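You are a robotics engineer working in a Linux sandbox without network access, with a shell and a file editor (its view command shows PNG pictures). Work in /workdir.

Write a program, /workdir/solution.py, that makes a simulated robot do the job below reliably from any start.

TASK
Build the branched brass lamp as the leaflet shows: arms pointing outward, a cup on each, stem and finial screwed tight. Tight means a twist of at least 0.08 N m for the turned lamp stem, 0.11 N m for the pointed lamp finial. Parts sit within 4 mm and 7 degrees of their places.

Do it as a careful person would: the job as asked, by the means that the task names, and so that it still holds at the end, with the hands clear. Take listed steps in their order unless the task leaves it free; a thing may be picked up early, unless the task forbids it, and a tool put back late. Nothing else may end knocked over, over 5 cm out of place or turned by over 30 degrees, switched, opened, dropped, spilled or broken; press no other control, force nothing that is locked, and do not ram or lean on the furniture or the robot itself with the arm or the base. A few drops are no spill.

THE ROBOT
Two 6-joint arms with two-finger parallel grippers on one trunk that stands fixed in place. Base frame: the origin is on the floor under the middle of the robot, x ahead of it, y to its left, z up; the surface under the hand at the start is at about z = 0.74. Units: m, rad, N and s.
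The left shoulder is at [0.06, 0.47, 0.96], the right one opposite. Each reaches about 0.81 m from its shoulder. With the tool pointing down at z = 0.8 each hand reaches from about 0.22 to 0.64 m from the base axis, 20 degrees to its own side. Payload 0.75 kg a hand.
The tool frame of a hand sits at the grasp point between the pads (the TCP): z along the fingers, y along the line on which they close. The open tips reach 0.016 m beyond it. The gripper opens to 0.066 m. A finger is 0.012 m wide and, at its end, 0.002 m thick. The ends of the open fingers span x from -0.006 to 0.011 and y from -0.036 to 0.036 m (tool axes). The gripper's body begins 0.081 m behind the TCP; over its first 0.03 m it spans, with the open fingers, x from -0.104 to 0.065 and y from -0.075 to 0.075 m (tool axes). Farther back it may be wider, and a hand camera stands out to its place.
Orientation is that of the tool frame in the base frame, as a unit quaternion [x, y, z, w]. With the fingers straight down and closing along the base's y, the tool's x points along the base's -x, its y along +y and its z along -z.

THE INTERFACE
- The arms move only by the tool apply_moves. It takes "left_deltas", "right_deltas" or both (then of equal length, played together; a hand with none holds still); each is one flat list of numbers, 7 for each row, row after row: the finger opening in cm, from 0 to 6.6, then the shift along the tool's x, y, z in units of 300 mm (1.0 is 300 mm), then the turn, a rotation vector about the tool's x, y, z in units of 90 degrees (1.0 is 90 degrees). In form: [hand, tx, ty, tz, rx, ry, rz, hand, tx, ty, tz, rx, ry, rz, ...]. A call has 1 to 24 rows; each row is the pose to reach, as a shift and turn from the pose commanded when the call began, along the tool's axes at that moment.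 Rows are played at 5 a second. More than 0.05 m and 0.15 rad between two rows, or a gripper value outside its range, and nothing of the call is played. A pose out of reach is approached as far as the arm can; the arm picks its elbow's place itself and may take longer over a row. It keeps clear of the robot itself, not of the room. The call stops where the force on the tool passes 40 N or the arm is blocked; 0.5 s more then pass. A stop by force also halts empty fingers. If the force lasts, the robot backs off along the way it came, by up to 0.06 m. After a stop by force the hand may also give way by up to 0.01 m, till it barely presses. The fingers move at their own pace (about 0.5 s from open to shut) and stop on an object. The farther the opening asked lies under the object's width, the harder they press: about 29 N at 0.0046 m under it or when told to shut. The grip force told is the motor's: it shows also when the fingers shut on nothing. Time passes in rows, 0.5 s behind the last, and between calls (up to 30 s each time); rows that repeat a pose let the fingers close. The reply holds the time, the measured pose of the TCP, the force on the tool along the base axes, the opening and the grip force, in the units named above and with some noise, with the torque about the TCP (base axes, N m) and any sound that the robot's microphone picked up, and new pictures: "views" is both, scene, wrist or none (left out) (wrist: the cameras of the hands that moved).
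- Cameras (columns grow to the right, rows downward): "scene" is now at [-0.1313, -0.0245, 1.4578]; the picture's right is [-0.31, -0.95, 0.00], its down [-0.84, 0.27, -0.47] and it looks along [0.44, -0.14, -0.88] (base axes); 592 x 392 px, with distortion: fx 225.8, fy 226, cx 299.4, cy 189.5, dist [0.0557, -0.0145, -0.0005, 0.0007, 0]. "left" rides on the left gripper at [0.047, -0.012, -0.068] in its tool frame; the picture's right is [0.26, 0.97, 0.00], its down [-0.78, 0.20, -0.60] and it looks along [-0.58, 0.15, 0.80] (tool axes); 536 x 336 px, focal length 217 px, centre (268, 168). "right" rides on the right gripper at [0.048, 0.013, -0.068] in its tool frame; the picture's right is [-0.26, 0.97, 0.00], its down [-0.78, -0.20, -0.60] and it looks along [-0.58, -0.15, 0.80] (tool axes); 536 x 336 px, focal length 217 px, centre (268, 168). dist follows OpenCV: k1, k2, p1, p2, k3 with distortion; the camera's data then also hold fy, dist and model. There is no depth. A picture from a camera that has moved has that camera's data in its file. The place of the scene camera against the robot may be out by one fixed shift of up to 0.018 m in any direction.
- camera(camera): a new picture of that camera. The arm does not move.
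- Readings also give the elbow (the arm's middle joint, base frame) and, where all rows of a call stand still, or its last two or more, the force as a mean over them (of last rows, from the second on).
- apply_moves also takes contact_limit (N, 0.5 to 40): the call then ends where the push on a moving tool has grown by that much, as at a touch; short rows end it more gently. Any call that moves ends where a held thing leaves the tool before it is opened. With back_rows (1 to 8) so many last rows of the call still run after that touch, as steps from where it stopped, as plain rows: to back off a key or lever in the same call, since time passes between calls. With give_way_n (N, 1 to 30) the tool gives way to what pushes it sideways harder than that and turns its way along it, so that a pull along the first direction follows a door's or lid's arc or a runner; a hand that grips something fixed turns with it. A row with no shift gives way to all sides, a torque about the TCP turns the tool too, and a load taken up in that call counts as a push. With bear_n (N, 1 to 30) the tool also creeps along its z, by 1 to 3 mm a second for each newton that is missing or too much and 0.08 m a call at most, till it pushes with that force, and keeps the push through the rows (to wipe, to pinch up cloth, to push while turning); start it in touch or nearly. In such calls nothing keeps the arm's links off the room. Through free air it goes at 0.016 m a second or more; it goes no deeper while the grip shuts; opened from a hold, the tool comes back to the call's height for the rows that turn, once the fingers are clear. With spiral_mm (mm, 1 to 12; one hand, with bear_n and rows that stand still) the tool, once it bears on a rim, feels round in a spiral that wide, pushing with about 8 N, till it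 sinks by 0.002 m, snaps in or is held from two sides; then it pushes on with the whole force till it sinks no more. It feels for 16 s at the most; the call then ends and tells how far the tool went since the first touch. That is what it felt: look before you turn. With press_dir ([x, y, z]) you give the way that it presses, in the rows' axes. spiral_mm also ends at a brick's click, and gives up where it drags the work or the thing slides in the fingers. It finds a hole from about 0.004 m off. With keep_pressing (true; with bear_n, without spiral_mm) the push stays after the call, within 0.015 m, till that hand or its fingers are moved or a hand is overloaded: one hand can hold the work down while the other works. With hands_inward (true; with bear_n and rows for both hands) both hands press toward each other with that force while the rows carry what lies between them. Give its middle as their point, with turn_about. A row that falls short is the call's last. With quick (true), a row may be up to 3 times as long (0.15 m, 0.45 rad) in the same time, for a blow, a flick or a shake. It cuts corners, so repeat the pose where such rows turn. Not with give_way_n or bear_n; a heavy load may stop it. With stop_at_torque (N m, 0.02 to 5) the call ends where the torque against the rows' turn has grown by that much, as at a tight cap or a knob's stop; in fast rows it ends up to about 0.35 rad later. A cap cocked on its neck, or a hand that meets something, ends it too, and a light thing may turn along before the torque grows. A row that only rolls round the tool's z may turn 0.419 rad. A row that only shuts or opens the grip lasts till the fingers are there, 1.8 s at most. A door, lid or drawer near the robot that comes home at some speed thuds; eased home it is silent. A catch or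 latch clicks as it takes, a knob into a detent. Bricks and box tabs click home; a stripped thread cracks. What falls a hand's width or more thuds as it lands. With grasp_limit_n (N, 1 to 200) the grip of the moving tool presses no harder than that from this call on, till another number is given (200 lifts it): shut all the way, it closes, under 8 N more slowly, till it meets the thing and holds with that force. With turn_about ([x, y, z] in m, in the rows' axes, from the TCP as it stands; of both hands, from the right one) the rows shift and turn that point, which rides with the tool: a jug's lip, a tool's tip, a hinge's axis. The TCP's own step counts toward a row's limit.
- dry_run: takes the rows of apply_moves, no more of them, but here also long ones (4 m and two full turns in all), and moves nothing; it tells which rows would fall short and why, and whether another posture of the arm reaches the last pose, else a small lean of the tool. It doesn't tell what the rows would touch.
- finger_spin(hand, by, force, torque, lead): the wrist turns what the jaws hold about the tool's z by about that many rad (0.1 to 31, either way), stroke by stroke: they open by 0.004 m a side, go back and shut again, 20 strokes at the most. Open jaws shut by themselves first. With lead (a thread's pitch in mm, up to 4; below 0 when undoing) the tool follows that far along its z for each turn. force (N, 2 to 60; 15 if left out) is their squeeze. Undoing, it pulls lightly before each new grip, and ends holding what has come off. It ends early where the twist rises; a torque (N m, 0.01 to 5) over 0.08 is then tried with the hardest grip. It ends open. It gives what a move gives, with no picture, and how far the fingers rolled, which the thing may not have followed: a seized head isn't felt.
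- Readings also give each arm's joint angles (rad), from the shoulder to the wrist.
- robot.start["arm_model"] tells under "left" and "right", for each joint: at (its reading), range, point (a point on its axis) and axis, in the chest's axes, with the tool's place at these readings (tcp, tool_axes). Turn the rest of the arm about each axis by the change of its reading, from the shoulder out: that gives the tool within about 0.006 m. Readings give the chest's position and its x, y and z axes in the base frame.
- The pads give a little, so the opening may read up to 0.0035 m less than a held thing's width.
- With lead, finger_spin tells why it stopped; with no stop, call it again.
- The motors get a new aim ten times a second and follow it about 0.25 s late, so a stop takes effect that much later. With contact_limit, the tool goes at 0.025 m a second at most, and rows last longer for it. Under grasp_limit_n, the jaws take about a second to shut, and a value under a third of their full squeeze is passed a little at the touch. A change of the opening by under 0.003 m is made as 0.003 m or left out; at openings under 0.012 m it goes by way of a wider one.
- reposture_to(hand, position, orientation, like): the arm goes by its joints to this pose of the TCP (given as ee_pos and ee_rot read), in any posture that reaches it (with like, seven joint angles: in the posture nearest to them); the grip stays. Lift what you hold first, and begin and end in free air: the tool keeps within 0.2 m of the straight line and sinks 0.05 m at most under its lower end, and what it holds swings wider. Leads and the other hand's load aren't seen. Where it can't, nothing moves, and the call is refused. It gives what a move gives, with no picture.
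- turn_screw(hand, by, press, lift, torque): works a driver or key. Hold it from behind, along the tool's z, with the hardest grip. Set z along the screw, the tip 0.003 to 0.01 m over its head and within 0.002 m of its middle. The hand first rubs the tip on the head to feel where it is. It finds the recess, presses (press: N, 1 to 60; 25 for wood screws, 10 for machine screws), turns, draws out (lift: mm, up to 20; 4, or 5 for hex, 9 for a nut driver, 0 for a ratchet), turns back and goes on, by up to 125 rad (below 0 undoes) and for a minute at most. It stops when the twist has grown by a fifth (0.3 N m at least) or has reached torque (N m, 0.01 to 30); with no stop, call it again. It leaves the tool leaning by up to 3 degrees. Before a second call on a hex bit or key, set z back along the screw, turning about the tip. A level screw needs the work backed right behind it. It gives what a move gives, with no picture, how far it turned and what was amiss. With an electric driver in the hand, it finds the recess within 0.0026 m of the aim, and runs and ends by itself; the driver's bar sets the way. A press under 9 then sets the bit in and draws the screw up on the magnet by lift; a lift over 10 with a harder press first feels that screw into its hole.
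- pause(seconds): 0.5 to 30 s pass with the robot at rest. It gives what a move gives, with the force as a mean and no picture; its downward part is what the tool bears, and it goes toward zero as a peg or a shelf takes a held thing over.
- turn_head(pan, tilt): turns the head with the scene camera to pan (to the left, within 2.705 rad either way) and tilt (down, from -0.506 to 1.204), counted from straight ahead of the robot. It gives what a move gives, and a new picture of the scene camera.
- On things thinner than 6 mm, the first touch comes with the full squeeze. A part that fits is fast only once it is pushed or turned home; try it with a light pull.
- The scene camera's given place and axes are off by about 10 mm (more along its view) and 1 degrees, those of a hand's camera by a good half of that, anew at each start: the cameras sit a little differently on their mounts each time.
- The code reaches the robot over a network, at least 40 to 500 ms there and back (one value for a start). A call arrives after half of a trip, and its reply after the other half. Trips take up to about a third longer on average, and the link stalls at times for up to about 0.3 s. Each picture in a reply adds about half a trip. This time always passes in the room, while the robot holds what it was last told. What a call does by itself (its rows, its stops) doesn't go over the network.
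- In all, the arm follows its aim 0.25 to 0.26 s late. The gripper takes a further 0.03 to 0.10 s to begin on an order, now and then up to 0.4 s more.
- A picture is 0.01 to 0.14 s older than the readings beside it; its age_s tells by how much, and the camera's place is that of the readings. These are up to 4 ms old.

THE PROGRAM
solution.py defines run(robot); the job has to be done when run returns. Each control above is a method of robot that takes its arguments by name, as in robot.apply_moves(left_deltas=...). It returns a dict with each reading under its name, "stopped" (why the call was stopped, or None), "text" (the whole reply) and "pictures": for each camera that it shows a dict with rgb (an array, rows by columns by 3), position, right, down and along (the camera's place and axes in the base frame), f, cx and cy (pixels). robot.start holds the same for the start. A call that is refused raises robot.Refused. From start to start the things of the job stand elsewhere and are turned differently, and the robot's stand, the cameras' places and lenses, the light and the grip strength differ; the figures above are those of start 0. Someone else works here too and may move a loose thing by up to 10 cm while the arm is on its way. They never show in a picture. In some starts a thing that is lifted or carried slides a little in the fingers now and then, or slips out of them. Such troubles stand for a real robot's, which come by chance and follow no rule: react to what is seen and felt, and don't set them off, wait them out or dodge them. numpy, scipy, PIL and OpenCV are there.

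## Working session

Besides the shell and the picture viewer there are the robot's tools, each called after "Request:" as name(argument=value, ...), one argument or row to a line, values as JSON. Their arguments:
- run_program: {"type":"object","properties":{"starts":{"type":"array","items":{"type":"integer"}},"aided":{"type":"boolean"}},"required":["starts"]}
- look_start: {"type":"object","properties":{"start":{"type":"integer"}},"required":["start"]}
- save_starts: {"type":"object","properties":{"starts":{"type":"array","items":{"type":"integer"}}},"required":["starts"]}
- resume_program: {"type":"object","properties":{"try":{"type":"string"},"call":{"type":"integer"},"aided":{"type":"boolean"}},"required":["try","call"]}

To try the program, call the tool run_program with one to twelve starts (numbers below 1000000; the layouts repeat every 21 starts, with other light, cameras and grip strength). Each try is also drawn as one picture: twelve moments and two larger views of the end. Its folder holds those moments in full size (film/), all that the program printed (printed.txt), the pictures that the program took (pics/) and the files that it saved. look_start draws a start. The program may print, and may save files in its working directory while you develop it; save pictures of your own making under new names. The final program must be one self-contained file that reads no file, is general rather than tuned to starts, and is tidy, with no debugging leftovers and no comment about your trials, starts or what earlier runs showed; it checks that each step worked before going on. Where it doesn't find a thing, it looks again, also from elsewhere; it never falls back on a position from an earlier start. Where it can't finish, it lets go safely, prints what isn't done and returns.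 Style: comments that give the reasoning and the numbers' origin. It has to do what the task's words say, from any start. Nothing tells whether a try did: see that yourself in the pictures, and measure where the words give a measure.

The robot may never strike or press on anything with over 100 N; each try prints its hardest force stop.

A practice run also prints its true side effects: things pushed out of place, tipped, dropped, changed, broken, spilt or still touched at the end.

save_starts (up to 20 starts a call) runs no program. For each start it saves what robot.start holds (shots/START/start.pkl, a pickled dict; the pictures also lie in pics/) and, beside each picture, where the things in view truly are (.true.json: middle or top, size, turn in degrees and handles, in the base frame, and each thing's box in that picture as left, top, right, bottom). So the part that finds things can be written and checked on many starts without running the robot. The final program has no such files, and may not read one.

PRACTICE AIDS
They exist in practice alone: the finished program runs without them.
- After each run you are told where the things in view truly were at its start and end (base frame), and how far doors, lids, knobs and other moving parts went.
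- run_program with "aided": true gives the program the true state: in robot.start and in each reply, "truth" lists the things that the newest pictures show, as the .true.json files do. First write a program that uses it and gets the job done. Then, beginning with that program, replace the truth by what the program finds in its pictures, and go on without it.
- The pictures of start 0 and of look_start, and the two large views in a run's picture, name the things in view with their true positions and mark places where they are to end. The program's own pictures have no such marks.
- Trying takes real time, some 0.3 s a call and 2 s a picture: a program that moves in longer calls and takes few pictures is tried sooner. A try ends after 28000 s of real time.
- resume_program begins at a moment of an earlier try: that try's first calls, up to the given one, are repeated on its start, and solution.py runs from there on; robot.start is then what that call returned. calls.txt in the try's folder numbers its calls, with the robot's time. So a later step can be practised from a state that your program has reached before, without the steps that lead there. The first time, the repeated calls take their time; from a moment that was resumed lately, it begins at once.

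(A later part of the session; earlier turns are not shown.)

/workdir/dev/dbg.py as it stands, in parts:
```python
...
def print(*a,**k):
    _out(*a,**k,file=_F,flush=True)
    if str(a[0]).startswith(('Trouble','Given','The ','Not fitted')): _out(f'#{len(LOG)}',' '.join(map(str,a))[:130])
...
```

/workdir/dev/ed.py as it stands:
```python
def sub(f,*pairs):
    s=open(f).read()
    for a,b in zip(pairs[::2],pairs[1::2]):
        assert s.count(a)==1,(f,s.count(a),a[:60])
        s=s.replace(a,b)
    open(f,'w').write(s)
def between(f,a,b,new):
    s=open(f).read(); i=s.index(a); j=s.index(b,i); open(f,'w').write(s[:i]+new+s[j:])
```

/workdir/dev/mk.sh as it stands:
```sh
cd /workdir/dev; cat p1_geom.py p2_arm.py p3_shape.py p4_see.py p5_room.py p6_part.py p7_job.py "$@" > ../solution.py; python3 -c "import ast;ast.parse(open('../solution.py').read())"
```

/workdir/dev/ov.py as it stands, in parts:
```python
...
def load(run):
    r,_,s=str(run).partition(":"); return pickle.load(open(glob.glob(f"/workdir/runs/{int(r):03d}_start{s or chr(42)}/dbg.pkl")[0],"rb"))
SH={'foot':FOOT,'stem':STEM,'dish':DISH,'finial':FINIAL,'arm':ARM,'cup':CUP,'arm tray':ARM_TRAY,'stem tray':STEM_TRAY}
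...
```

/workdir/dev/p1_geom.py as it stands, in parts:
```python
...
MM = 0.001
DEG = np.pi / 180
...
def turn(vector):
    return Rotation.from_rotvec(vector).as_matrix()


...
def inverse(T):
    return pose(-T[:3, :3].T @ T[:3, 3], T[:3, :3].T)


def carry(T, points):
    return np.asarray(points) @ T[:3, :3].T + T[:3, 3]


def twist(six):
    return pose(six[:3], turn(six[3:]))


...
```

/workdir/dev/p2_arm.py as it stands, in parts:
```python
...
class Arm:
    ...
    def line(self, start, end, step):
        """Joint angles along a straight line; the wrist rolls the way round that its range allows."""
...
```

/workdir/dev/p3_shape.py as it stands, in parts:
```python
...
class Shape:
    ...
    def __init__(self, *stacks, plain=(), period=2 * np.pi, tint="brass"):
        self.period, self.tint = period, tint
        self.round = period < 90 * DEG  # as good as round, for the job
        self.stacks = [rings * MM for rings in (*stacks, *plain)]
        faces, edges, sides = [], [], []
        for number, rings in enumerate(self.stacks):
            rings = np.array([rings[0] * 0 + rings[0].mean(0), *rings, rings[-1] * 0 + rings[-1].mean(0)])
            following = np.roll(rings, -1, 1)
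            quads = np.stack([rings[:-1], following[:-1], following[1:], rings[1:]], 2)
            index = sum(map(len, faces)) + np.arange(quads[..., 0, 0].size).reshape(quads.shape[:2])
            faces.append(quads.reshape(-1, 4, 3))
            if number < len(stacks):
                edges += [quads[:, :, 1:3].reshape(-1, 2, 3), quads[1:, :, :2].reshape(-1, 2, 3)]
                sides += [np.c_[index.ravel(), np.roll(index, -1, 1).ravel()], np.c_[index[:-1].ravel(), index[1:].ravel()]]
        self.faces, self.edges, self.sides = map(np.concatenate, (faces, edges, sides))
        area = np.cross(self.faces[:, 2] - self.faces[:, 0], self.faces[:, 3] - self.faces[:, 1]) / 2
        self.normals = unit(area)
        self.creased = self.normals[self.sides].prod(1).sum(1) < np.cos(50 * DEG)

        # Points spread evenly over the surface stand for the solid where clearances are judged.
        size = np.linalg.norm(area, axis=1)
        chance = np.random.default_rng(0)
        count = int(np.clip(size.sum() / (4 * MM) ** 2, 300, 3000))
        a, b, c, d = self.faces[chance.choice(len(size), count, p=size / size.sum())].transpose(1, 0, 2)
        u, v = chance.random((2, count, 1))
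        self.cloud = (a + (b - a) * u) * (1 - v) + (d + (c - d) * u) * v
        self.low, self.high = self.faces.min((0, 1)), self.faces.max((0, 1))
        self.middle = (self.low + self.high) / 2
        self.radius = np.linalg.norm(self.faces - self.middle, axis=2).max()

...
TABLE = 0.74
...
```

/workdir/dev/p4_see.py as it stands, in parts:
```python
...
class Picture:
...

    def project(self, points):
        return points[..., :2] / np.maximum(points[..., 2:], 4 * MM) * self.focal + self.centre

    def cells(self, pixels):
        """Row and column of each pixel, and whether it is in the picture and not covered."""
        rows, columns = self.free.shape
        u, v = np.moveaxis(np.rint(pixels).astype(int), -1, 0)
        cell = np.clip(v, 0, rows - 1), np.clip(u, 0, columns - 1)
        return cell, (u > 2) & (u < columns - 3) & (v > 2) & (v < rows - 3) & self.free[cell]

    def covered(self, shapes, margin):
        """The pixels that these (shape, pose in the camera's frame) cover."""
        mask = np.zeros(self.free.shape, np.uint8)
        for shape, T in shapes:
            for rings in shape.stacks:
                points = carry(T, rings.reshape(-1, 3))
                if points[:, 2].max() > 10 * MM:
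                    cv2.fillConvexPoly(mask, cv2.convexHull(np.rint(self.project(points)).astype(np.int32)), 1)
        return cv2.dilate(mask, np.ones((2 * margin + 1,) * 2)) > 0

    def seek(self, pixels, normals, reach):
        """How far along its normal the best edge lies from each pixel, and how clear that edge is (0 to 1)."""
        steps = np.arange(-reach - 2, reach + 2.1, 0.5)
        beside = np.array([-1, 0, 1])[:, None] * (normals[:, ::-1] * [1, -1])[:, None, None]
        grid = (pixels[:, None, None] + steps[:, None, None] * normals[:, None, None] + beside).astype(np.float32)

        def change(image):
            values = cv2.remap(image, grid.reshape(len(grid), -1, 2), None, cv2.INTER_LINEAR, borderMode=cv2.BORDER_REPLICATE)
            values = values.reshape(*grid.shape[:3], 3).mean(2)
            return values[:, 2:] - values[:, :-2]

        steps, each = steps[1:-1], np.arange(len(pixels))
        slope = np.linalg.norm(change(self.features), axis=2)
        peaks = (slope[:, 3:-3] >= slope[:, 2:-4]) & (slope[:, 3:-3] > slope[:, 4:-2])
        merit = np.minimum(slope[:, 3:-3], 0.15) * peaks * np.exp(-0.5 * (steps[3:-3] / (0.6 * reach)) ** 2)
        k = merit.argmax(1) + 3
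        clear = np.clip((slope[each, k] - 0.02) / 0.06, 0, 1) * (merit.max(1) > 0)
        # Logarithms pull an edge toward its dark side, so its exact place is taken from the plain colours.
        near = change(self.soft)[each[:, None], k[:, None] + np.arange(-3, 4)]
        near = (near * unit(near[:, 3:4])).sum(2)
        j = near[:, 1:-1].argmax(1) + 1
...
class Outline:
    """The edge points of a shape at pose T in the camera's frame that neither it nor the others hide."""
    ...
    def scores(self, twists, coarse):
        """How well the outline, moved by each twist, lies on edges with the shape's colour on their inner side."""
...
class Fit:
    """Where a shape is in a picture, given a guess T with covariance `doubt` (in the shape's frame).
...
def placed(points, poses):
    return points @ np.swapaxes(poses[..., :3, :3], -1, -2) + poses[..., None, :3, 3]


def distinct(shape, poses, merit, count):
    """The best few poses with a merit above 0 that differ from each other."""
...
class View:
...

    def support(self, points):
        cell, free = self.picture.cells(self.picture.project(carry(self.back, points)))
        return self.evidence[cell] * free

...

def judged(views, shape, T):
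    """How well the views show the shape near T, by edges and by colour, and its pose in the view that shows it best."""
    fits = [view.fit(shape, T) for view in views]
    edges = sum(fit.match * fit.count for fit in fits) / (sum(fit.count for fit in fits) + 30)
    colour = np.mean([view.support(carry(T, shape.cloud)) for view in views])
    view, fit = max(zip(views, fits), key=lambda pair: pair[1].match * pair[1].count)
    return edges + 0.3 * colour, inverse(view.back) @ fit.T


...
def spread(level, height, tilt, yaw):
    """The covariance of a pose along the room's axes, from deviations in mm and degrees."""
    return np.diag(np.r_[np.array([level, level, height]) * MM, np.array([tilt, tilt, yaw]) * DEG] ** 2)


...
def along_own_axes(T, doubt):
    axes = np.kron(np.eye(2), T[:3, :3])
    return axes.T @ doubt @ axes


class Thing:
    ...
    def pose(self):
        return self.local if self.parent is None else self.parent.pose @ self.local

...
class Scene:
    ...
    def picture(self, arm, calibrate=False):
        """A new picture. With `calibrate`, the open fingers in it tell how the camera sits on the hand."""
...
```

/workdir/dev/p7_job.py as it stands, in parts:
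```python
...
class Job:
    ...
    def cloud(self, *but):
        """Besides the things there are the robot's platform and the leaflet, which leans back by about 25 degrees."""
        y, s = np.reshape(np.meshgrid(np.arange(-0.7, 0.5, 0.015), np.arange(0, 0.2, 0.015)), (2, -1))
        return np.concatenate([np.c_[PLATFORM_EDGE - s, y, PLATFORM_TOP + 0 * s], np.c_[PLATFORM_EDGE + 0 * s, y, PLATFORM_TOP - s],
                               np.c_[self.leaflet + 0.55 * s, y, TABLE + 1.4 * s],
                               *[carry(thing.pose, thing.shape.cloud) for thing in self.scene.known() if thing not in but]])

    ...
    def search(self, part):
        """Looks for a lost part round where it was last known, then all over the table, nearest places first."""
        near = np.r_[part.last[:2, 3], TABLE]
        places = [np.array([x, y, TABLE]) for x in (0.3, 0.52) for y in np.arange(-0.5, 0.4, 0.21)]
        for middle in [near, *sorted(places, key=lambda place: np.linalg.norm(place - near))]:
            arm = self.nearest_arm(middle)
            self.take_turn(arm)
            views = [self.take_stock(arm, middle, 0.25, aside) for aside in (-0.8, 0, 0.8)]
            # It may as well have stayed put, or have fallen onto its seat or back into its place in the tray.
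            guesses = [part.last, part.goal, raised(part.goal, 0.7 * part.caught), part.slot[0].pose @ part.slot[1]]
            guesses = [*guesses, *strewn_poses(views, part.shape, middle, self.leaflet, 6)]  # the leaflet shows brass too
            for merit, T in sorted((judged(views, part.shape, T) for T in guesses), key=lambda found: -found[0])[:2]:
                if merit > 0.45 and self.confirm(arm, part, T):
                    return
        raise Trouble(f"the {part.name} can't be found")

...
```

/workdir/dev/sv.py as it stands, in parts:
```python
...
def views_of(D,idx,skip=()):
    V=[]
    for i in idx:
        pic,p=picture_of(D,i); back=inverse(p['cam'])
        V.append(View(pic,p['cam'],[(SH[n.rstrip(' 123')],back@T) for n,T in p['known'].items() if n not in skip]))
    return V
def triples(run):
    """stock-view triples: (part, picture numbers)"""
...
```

View /workdir/view/a.png

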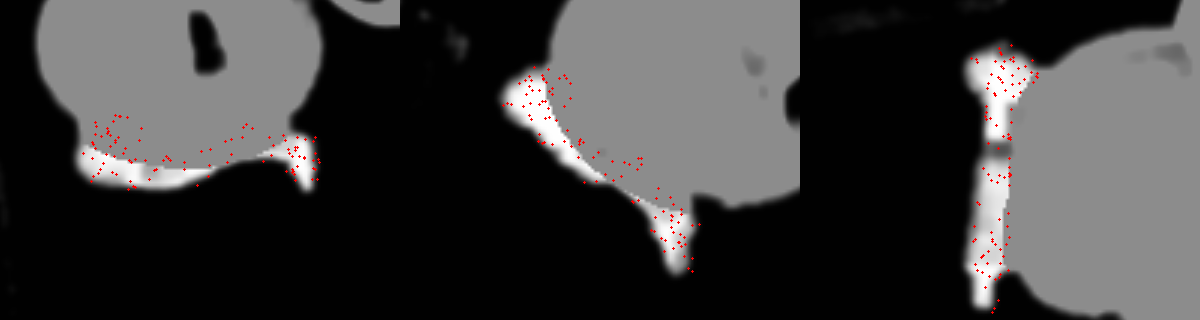

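```bash
cd /workdir/dev; python - <<'EOF'
from ed import *
between('p4_see.py','    def support(self, points):','def judged(','''    def project(self, points):
        return self.picture.project(carry(self.back, points))

    def support(self, points):
        cell, free = self.picture.cells(self.project(points))
        return self.evidence[cell] * free

    def stray(self, spots, reach, chance):
        """Some pixels of stray brass within reach of these spots, and the pixels to a metre there."""
        scale = self.picture.focal / np.linalg.norm(carry(self.back, spots), axis=1).mean()
        pixels = np.argwhere((self.evidence > 0.4) & self.picture.free)[:, ::-1]
        pixels = pixels[cKDTree(self.project(spots)).query(pixels)[0] < reach * scale]
        return chance.permutation(pixels)[:32].astype(np.float32), scale

    def fit(self, shape, T):
        return Fit(self.picture, shape, self.back @ T, along_own_axes(T, spread(2, 2, 4, 4)), self.others)


def strewn_poses(views, shape, middle, farthest, count):
    """Poses in the room, within 0.2 m of the middle, short of x = farthest and turned any way, at which the shape lies on
    stray brass in all views and covers it: random ones round the likeliest spots, of which the best climb to their peaks."""
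    def support(points):
        return np.mean([view.support(points) for view in views], 0) * (points[..., 0] < farthest)

    def merits(poses):
        points = placed(shape.marks, poses)
        merit = support(points).mean(-1) - np.maximum(TABLE - 2 * MM - points[..., 2].min(-1), 0) / (20 * MM)
        for view, (pixels, scale) in zip(views, strays):
            seen = view.project(points).astype(np.float32)
            apart = ((seen**2).sum(-1, keepdims=True) - 2 * seen @ pixels.T).min(-2) + (pixels**2).sum(1)
            merit += (1 / (1 + apart / (shape.radius / 7 * scale) ** 2)).sum(-1) / (len(pixels) + 3) / len(views) * 1.5
        return merit

    chance = np.random.default_rng(0)
    spots = np.c_[middle[:2] + chance.uniform(-0.2, 0.2, (400000, 2)), TABLE + 0.22 * chance.random(400000) ** 2]
    likely = support(spots)
    spots = spots[np.argsort(-likely)[:min(300, (likely > 0.3).sum())]]
    if len(spots) < 5:
        return []
    strays = [view.stray(spots[:100], shape.radius, chance) for view in views]
    poses = np.tile(np.eye(4), (20000, 1, 1))
    poses[:, :3, :3] = Rotation.from_quat(chance.normal(size=(len(poses), 4))).as_matrix()
    poses[:, :3, 3] = chance.choice(spots, len(poses)) - placed(chance.choice(shape.cloud, (len(poses), 1)), poses)[:, 0]
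    poses[::2, 2, 3] += TABLE + 2 * MM - placed(shape.marks, poses[::2])[..., 2].min(-1)  # most things end on the table
    poses = poses[np.argsort(-merits(poses))[:200]]
    for scale in 0.82 ** np.arange(12):
        steps = np.tile(np.eye(4), (20, len(poses), 1, 1))
        moves = chance.normal(size=(19, len(poses), 6)) * scale
        steps[1:, :, :3, :3] = turn(moves[..., 3:].reshape(-1, 3) * 18 * DEG).reshape(19, -1, 3, 3)
        steps[1:, :, :3, 3] = moves[..., :3] * 4 * MM
        tried = poses @ pose(shape.middle) @ steps @ pose(-shape.middle)
        poses = tried[merits(tried).argmax(0), np.arange(len(poses))]
    return [onto_edges(views, shape, T, chance) for T in distinct(shape, poses, merits(poses), count)]


def onto_edges(views, shape, T, chance):
    """Moves a pose by some millimetres and degrees, till its outlines lie on edges in all views together."""
    for scale in (1, 0.6, 0.3):
        lines = [Outline(view.picture, shape, view.back @ T, view.others) for view in views]
        lines, best = [line for line in lines if len(line.points) >= 20], np.zeros((1, 6))
        for finer in (1, 0.5) if lines else ():
            moves = chance.normal(size=(300, 6)) * np.repeat([2 * MM, 6 * DEG], 3) * scale * finer * [1, 1, 1, 1, 1, not shape.round]
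            moves[:, :3] -= np.cross(moves[:, 3:], shape.middle)
            tried = np.r_[best, best[np.arange(300) % len(best)] + moves]
            best = tried[np.argsort(-sum(line.scores(tried, scale * finer > 0.4) for line in lines))[:5]]
        T = T @ twist(best[0])
    return T


''')
sub('p3_shape.py','''        self.low, self.high =''','''        self.marks = self.cloud[:1]  # a few of them, each as far as can be from those before
        while len(self.marks) < 48:
            self.marks = np.r_[self.marks, [self.cloud[cKDTree(self.marks).query(self.cloud)[0].argmax()]]]
        self.low, self.high =''')
sub('p7_job.py','self.leaflet, 6)]','self.leaflet, 10)]')
EOF
cat > t9.py <<'EOF'
from sv import *
for run in sys.argv[1].split(','):
  D=load(run)
  for part,idx in triples(run)[:int(sys.argv[2])]:
    V=views_of(D,idx); shape=SH[part.rstrip(' 123')]
    # middle: where the three lines of sight meet the table
    C=[inverse(v.back) for v in V]; d=[c[:3,:3]@np.array([0,-.33,1]) for c in C]; mid=np.mean([c[:3,3]+e*(TABLE-c[2,3])/e[2] for c,e in zip(C,d)],0)
    t=time.time(); R=[judged(V,shape,T) for T in strewn_poses(V,shape,mid,.62,10)]
    order=np.argsort([-r[0] for r in R])[:3]
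    print(part,idx[0],mid[:2],f'{time.time()-t:.0f}s',*[f"| #{k} {R[k][0]:.2f} {(carry(R[k][1],shape.middle)*1e3).round().astype(int)} t{np.arccos(R[k][1][2,2])/DEG:.0f}" for k in order])
EOF
python t9.py 35:4 22
```

```text
arm 3 79 [0.31 0.08] 4s | #1 0.86 [299  83 755] t16 | #2 0.86 [299  83 755] t15 | #0 0.60 [300  86 760] t124
arm 3 88 [0.3  0.13] 4s | #9 0.77 [299  83 755] t16 | #0 0.74 [299  82 754] t17 | #2 0.74 [300  83 755] t18
arm 3 97 [ 0.3  -0.08] 3s | #4 0.62 [299  82 756] t81 | #9 0.55 [301  95 749] t18 | #6 0.50 [299  91 752] t89
arm 3 103 [0.27 0.09] 4s | #0 0.84 [299  83 754] t16 | #5 0.81 [299  84 756] t16 | #1 0.63 [304  82 765] t171
arm 3 112 [0.3  0.13] 4s | #0 0.80 [299  84 757] t17 | #2 0.78 [299  83 755] t15 | #9 0.78 [299  83 755] t15
arm 3 121 [ 0.3  -0.08] 3s | #6 0.49 [297  89 751] t81 | #1 0.48 [298  83 758] t95 | #0 0.44 [297  77 766] t130
arm 3 126 [0.27 0.09] 4s | #0 0.84 [299  84 755] t15 | #9 0.84 [299  84 755] t16 | #6 0.83 [299  84 755] t16
arm 3 135 [0.3  0.13] 4s | #1 0.80 [299  84 754] t16 | #0 0.79 [300  83 754] t15 | #8 0.54 [297  87 763] t136
arm 3 144 [ 0.3  -0.08] 3s | #9 0.59 [298  92 750] t17 | #4 0.53 [302  93 750] t79 | #5 0.48 [298  83 762] t122
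arm 3 150 [0.27 0.09] 4s | #4 0.84 [298  83 755] t15 | #0 0.83 [298  82 753] t17 | #1 0.62 [303  83 765] t171
arm 3 159 [0.3  0.13] 4s | #9 0.80 [299  83 754] t15 | #2 0.80 [299  84 755] t16 | #0 0.79 [298  83 754] t16
arm 3 168 [ 0.3  -0.08] 3s | #9 0.65 [298  81 758] t17 | #3 0.58 [299  94 750] t22 | #6 0.47 [301  92 751] t20
arm 3 174 [0.27 0.09] 4s | #2 0.86 [298  84 755] t15 | #0 0.85 [298  84 755] t15 | #9 0.84 [298  84 755] t15
arm 3 183 [0.3  0.13] 4s | #0 0.78 [298  84 755] t15 | #2 0.74 [298  84 755] t17 | #7 0.74 [299  83 755] t18
arm 3 192 [ 0.3  -0.08] 3s | #2 0.52 [301  92 750] t14 | #8 0.47 [297  82 760] t89 | #0 0.45 [298  85 761] t122
arm 3 197 [0.27 0.09] 4s | #0 0.85 [298  84 755] t15 | #3 0.83 [298  85 756] t16 | #5 0.64 [300  85 758] t123
arm 3 206 [0.3  0.13] 4s | #2 0.81 [299  84 756] t15 | #0 0.79 [298  84 755] t15 | #3 0.55 [303  83 762] t155
arm 3 215 [ 0.3  -0.08] 3s | #5 0.54 [297  81 759] t85 | #8 0.51 [296  79 759] t86 | #0 0.47 [298  88 759] t130
arm 3 221 [0.3  0.34] 0s
arm 3 224 [0.52 0.13] 0s
arm 3 227 [ 0.52 -0.08] 3s | #8 0.36 [660 -43 898] t58 | #9 0.36 [663 -26 898] t42 | #2 0.35 [640 -35 908] t70
arm 3 230 [0.52 0.34] 0s
```

```bash
cd /workdir/dev; ls -la; wc -l p*.py; cat mk.sh
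```

```text
total 84812
drwxr-xr-x 3 agent agent     4096 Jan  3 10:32 .
drwxr-xr-x 8 agent agent     4096 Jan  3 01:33 ..
-rw-r--r-- 1 agent agent     4353 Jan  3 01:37 base.py
-rw-r--r-- 1 agent agent     5185 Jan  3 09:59 dbg.py
-rw-r--r-- 1 agent agent     1579 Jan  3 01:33 e1.py
-rw-r--r-- 1 agent agent     1351 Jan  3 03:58 e10.py
-rw-r--r-- 1 agent agent     2963 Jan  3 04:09 e11.py
-rw-r--r-- 1 agent agent     1082 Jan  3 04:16 e12.py
-rw-r--r-- 1 agent agent      128 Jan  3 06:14 e13.py
-rw-r--r-- 1 agent agent     1227 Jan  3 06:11 e14.py
-rw-r--r-- 1 agent agent     1060 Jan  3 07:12 e15.py
-rw-r--r-- 1 agent agent      716 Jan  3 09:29 e16.py
-rw-r--r-- 1 agent agent      910 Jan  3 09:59 e17.py
-rw-r--r-- 1 agent agent     1824 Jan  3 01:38 e2.py
-rw-r--r-- 1 agent agent     1978 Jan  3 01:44 e3.py
-rw-r--r-- 1 agent agent     1225 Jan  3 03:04 e4.py
-rw-r--r-- 1 agent agent      883 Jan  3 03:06 e5.py
-rw-r--r-- 1 agent agent      560 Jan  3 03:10 e6.py
-rw-r--r-- 1 agent agent      847 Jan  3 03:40 e7.py
-rw-r--r-- 1 agent agent      537 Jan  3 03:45 e8.py
-rw-r--r-- 1 agent agent      639 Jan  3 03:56 e9.py
-rw-r--r-- 1 agent agent      296 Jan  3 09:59 ed.py
-rw-r--r-- 1 agent agent     5643 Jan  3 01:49 fit0.py
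-rw-r--r-- 1 agent agent 43230402 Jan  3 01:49 footviews.pkl
-rw-r--r-- 1 agent agent 43230402 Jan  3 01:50 footviews2.pkl
-rw-r--r-- 1 agent agent      389 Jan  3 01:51 kin0.pkl
-rw-r--r-- 1 agent agent     1076 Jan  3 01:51 kin0.py
-rw-r--r-- 1 agent agent      440 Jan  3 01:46 ld.py
-rw-r--r-- 1 agent agent     1430 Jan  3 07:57 lib.py
-rw-r--r-- 1 agent agent     2519 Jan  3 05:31 m_arm.py
-rw-r--r-- 1 agent agent     1599 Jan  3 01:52 m_fing.py
-rw-r--r-- 1 agent agent     1418 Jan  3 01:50 m_foot.py
-rw-r--r-- 1 agent agent     3184 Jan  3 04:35 m_parts.py
-rw-r--r-- 1 agent agent     3420 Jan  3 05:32 m_tray.py
-rw-r--r-- 1 agent agent      184 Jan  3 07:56 mk.sh
-rw-r--r-- 1 agent agent      761 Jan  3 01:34 mont.py
drwxr-xr-x 2 agent agent     4096 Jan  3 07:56 old4
-rw-r--r-- 1 agent agent      965 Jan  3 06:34 ov.py
-rw-r--r-- 1 agent agent     4498 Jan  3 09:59 p1_geom.py
-rw-r--r-- 1 agent agent     9540 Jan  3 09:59 p2_arm.py
-rw-r--r-- 1 agent agent     8866 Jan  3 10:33 p3_shape.py
-rw-r--r-- 1 agent agent    26561 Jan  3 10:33 p4_see.py
-rw-r--r-- 1 agent agent     4008 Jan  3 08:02 p5_room.py
-rw-r--r-- 1 agent agent     6447 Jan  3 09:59 p6_part.py
-rw-r--r-- 1 agent agent    36226 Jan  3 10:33 p7_job.py
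-rw-r--r-- 1 agent agent     1223 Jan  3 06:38 rep.py
-rw-r--r-- 1 agent agent      642 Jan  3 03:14 sh.py
-rw-r--r-- 1 agent agent      515 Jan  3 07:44 sum.sh
-rw-r--r-- 1 agent agent     2081 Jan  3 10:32 sv.py
-rw-r--r-- 1 agent agent      604 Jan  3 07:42 t1.py
-rw-r--r-- 1 agent agent      972 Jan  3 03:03 t10.py
-rw-r--r-- 1 agent agent      230 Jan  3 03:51 t11.py
-rw-r--r-- 1 agent agent      344 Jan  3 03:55 t12.py
-rw-r--r-- 1 agent agent      909 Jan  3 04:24 t13.py
-rw-r--r-- 1 agent agent      729 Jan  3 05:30 t14.py
-rw-r--r-- 1 agent agent      691 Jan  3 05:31 t15.py
-rw-r--r-- 1 agent agent      812 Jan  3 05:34 t16.py
-rw-r--r-- 1 agent agent     1478 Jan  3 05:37 t17.py
-rw-r--r-- 1 agent agent      884 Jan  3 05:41 t18.py
-rw-r--r-- 1 agent agent     1012 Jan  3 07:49 t2.py
-rw-r--r-- 1 agent agent     2524 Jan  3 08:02 t3.py
-rw-r--r-- 1 agent agent     1635 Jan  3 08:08 t4.py
-rw-r--r-- 1 agent agent      792 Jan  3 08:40 t5.py
-rw-r--r-- 1 agent agent      469 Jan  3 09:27 t6.py
-rw-r--r-- 1 agent agent     1307 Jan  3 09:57 t7.py
-rw-r--r-- 1 agent agent      682 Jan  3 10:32 t8.py
-rw-r--r-- 1 agent agent      695 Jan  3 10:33 t9.py
-rw-r--r-- 1 agent agent     6111 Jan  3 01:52 vis0.py
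-rw-r--r-- 1 agent agent     4400 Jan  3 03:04 x0.py
-rw-r--r-- 1 agent agent     2611 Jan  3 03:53 x1.py
  138 p1_geom.py
  195 p2_arm.py
  162 p3_shape.py
  469 p4_see.py
   80 p5_room.py
  112 p6_part.py
  670 p7_job.py
 1826 total
cd /workdir/dev; cat p1_geom.py p2_arm.py p3_shape.py p4_see.py p5_room.py p6_part.py p7_job.py "$@" > ../solution.py; python3 -c "import ast;ast.parse(open('../solution.py').read())"
```

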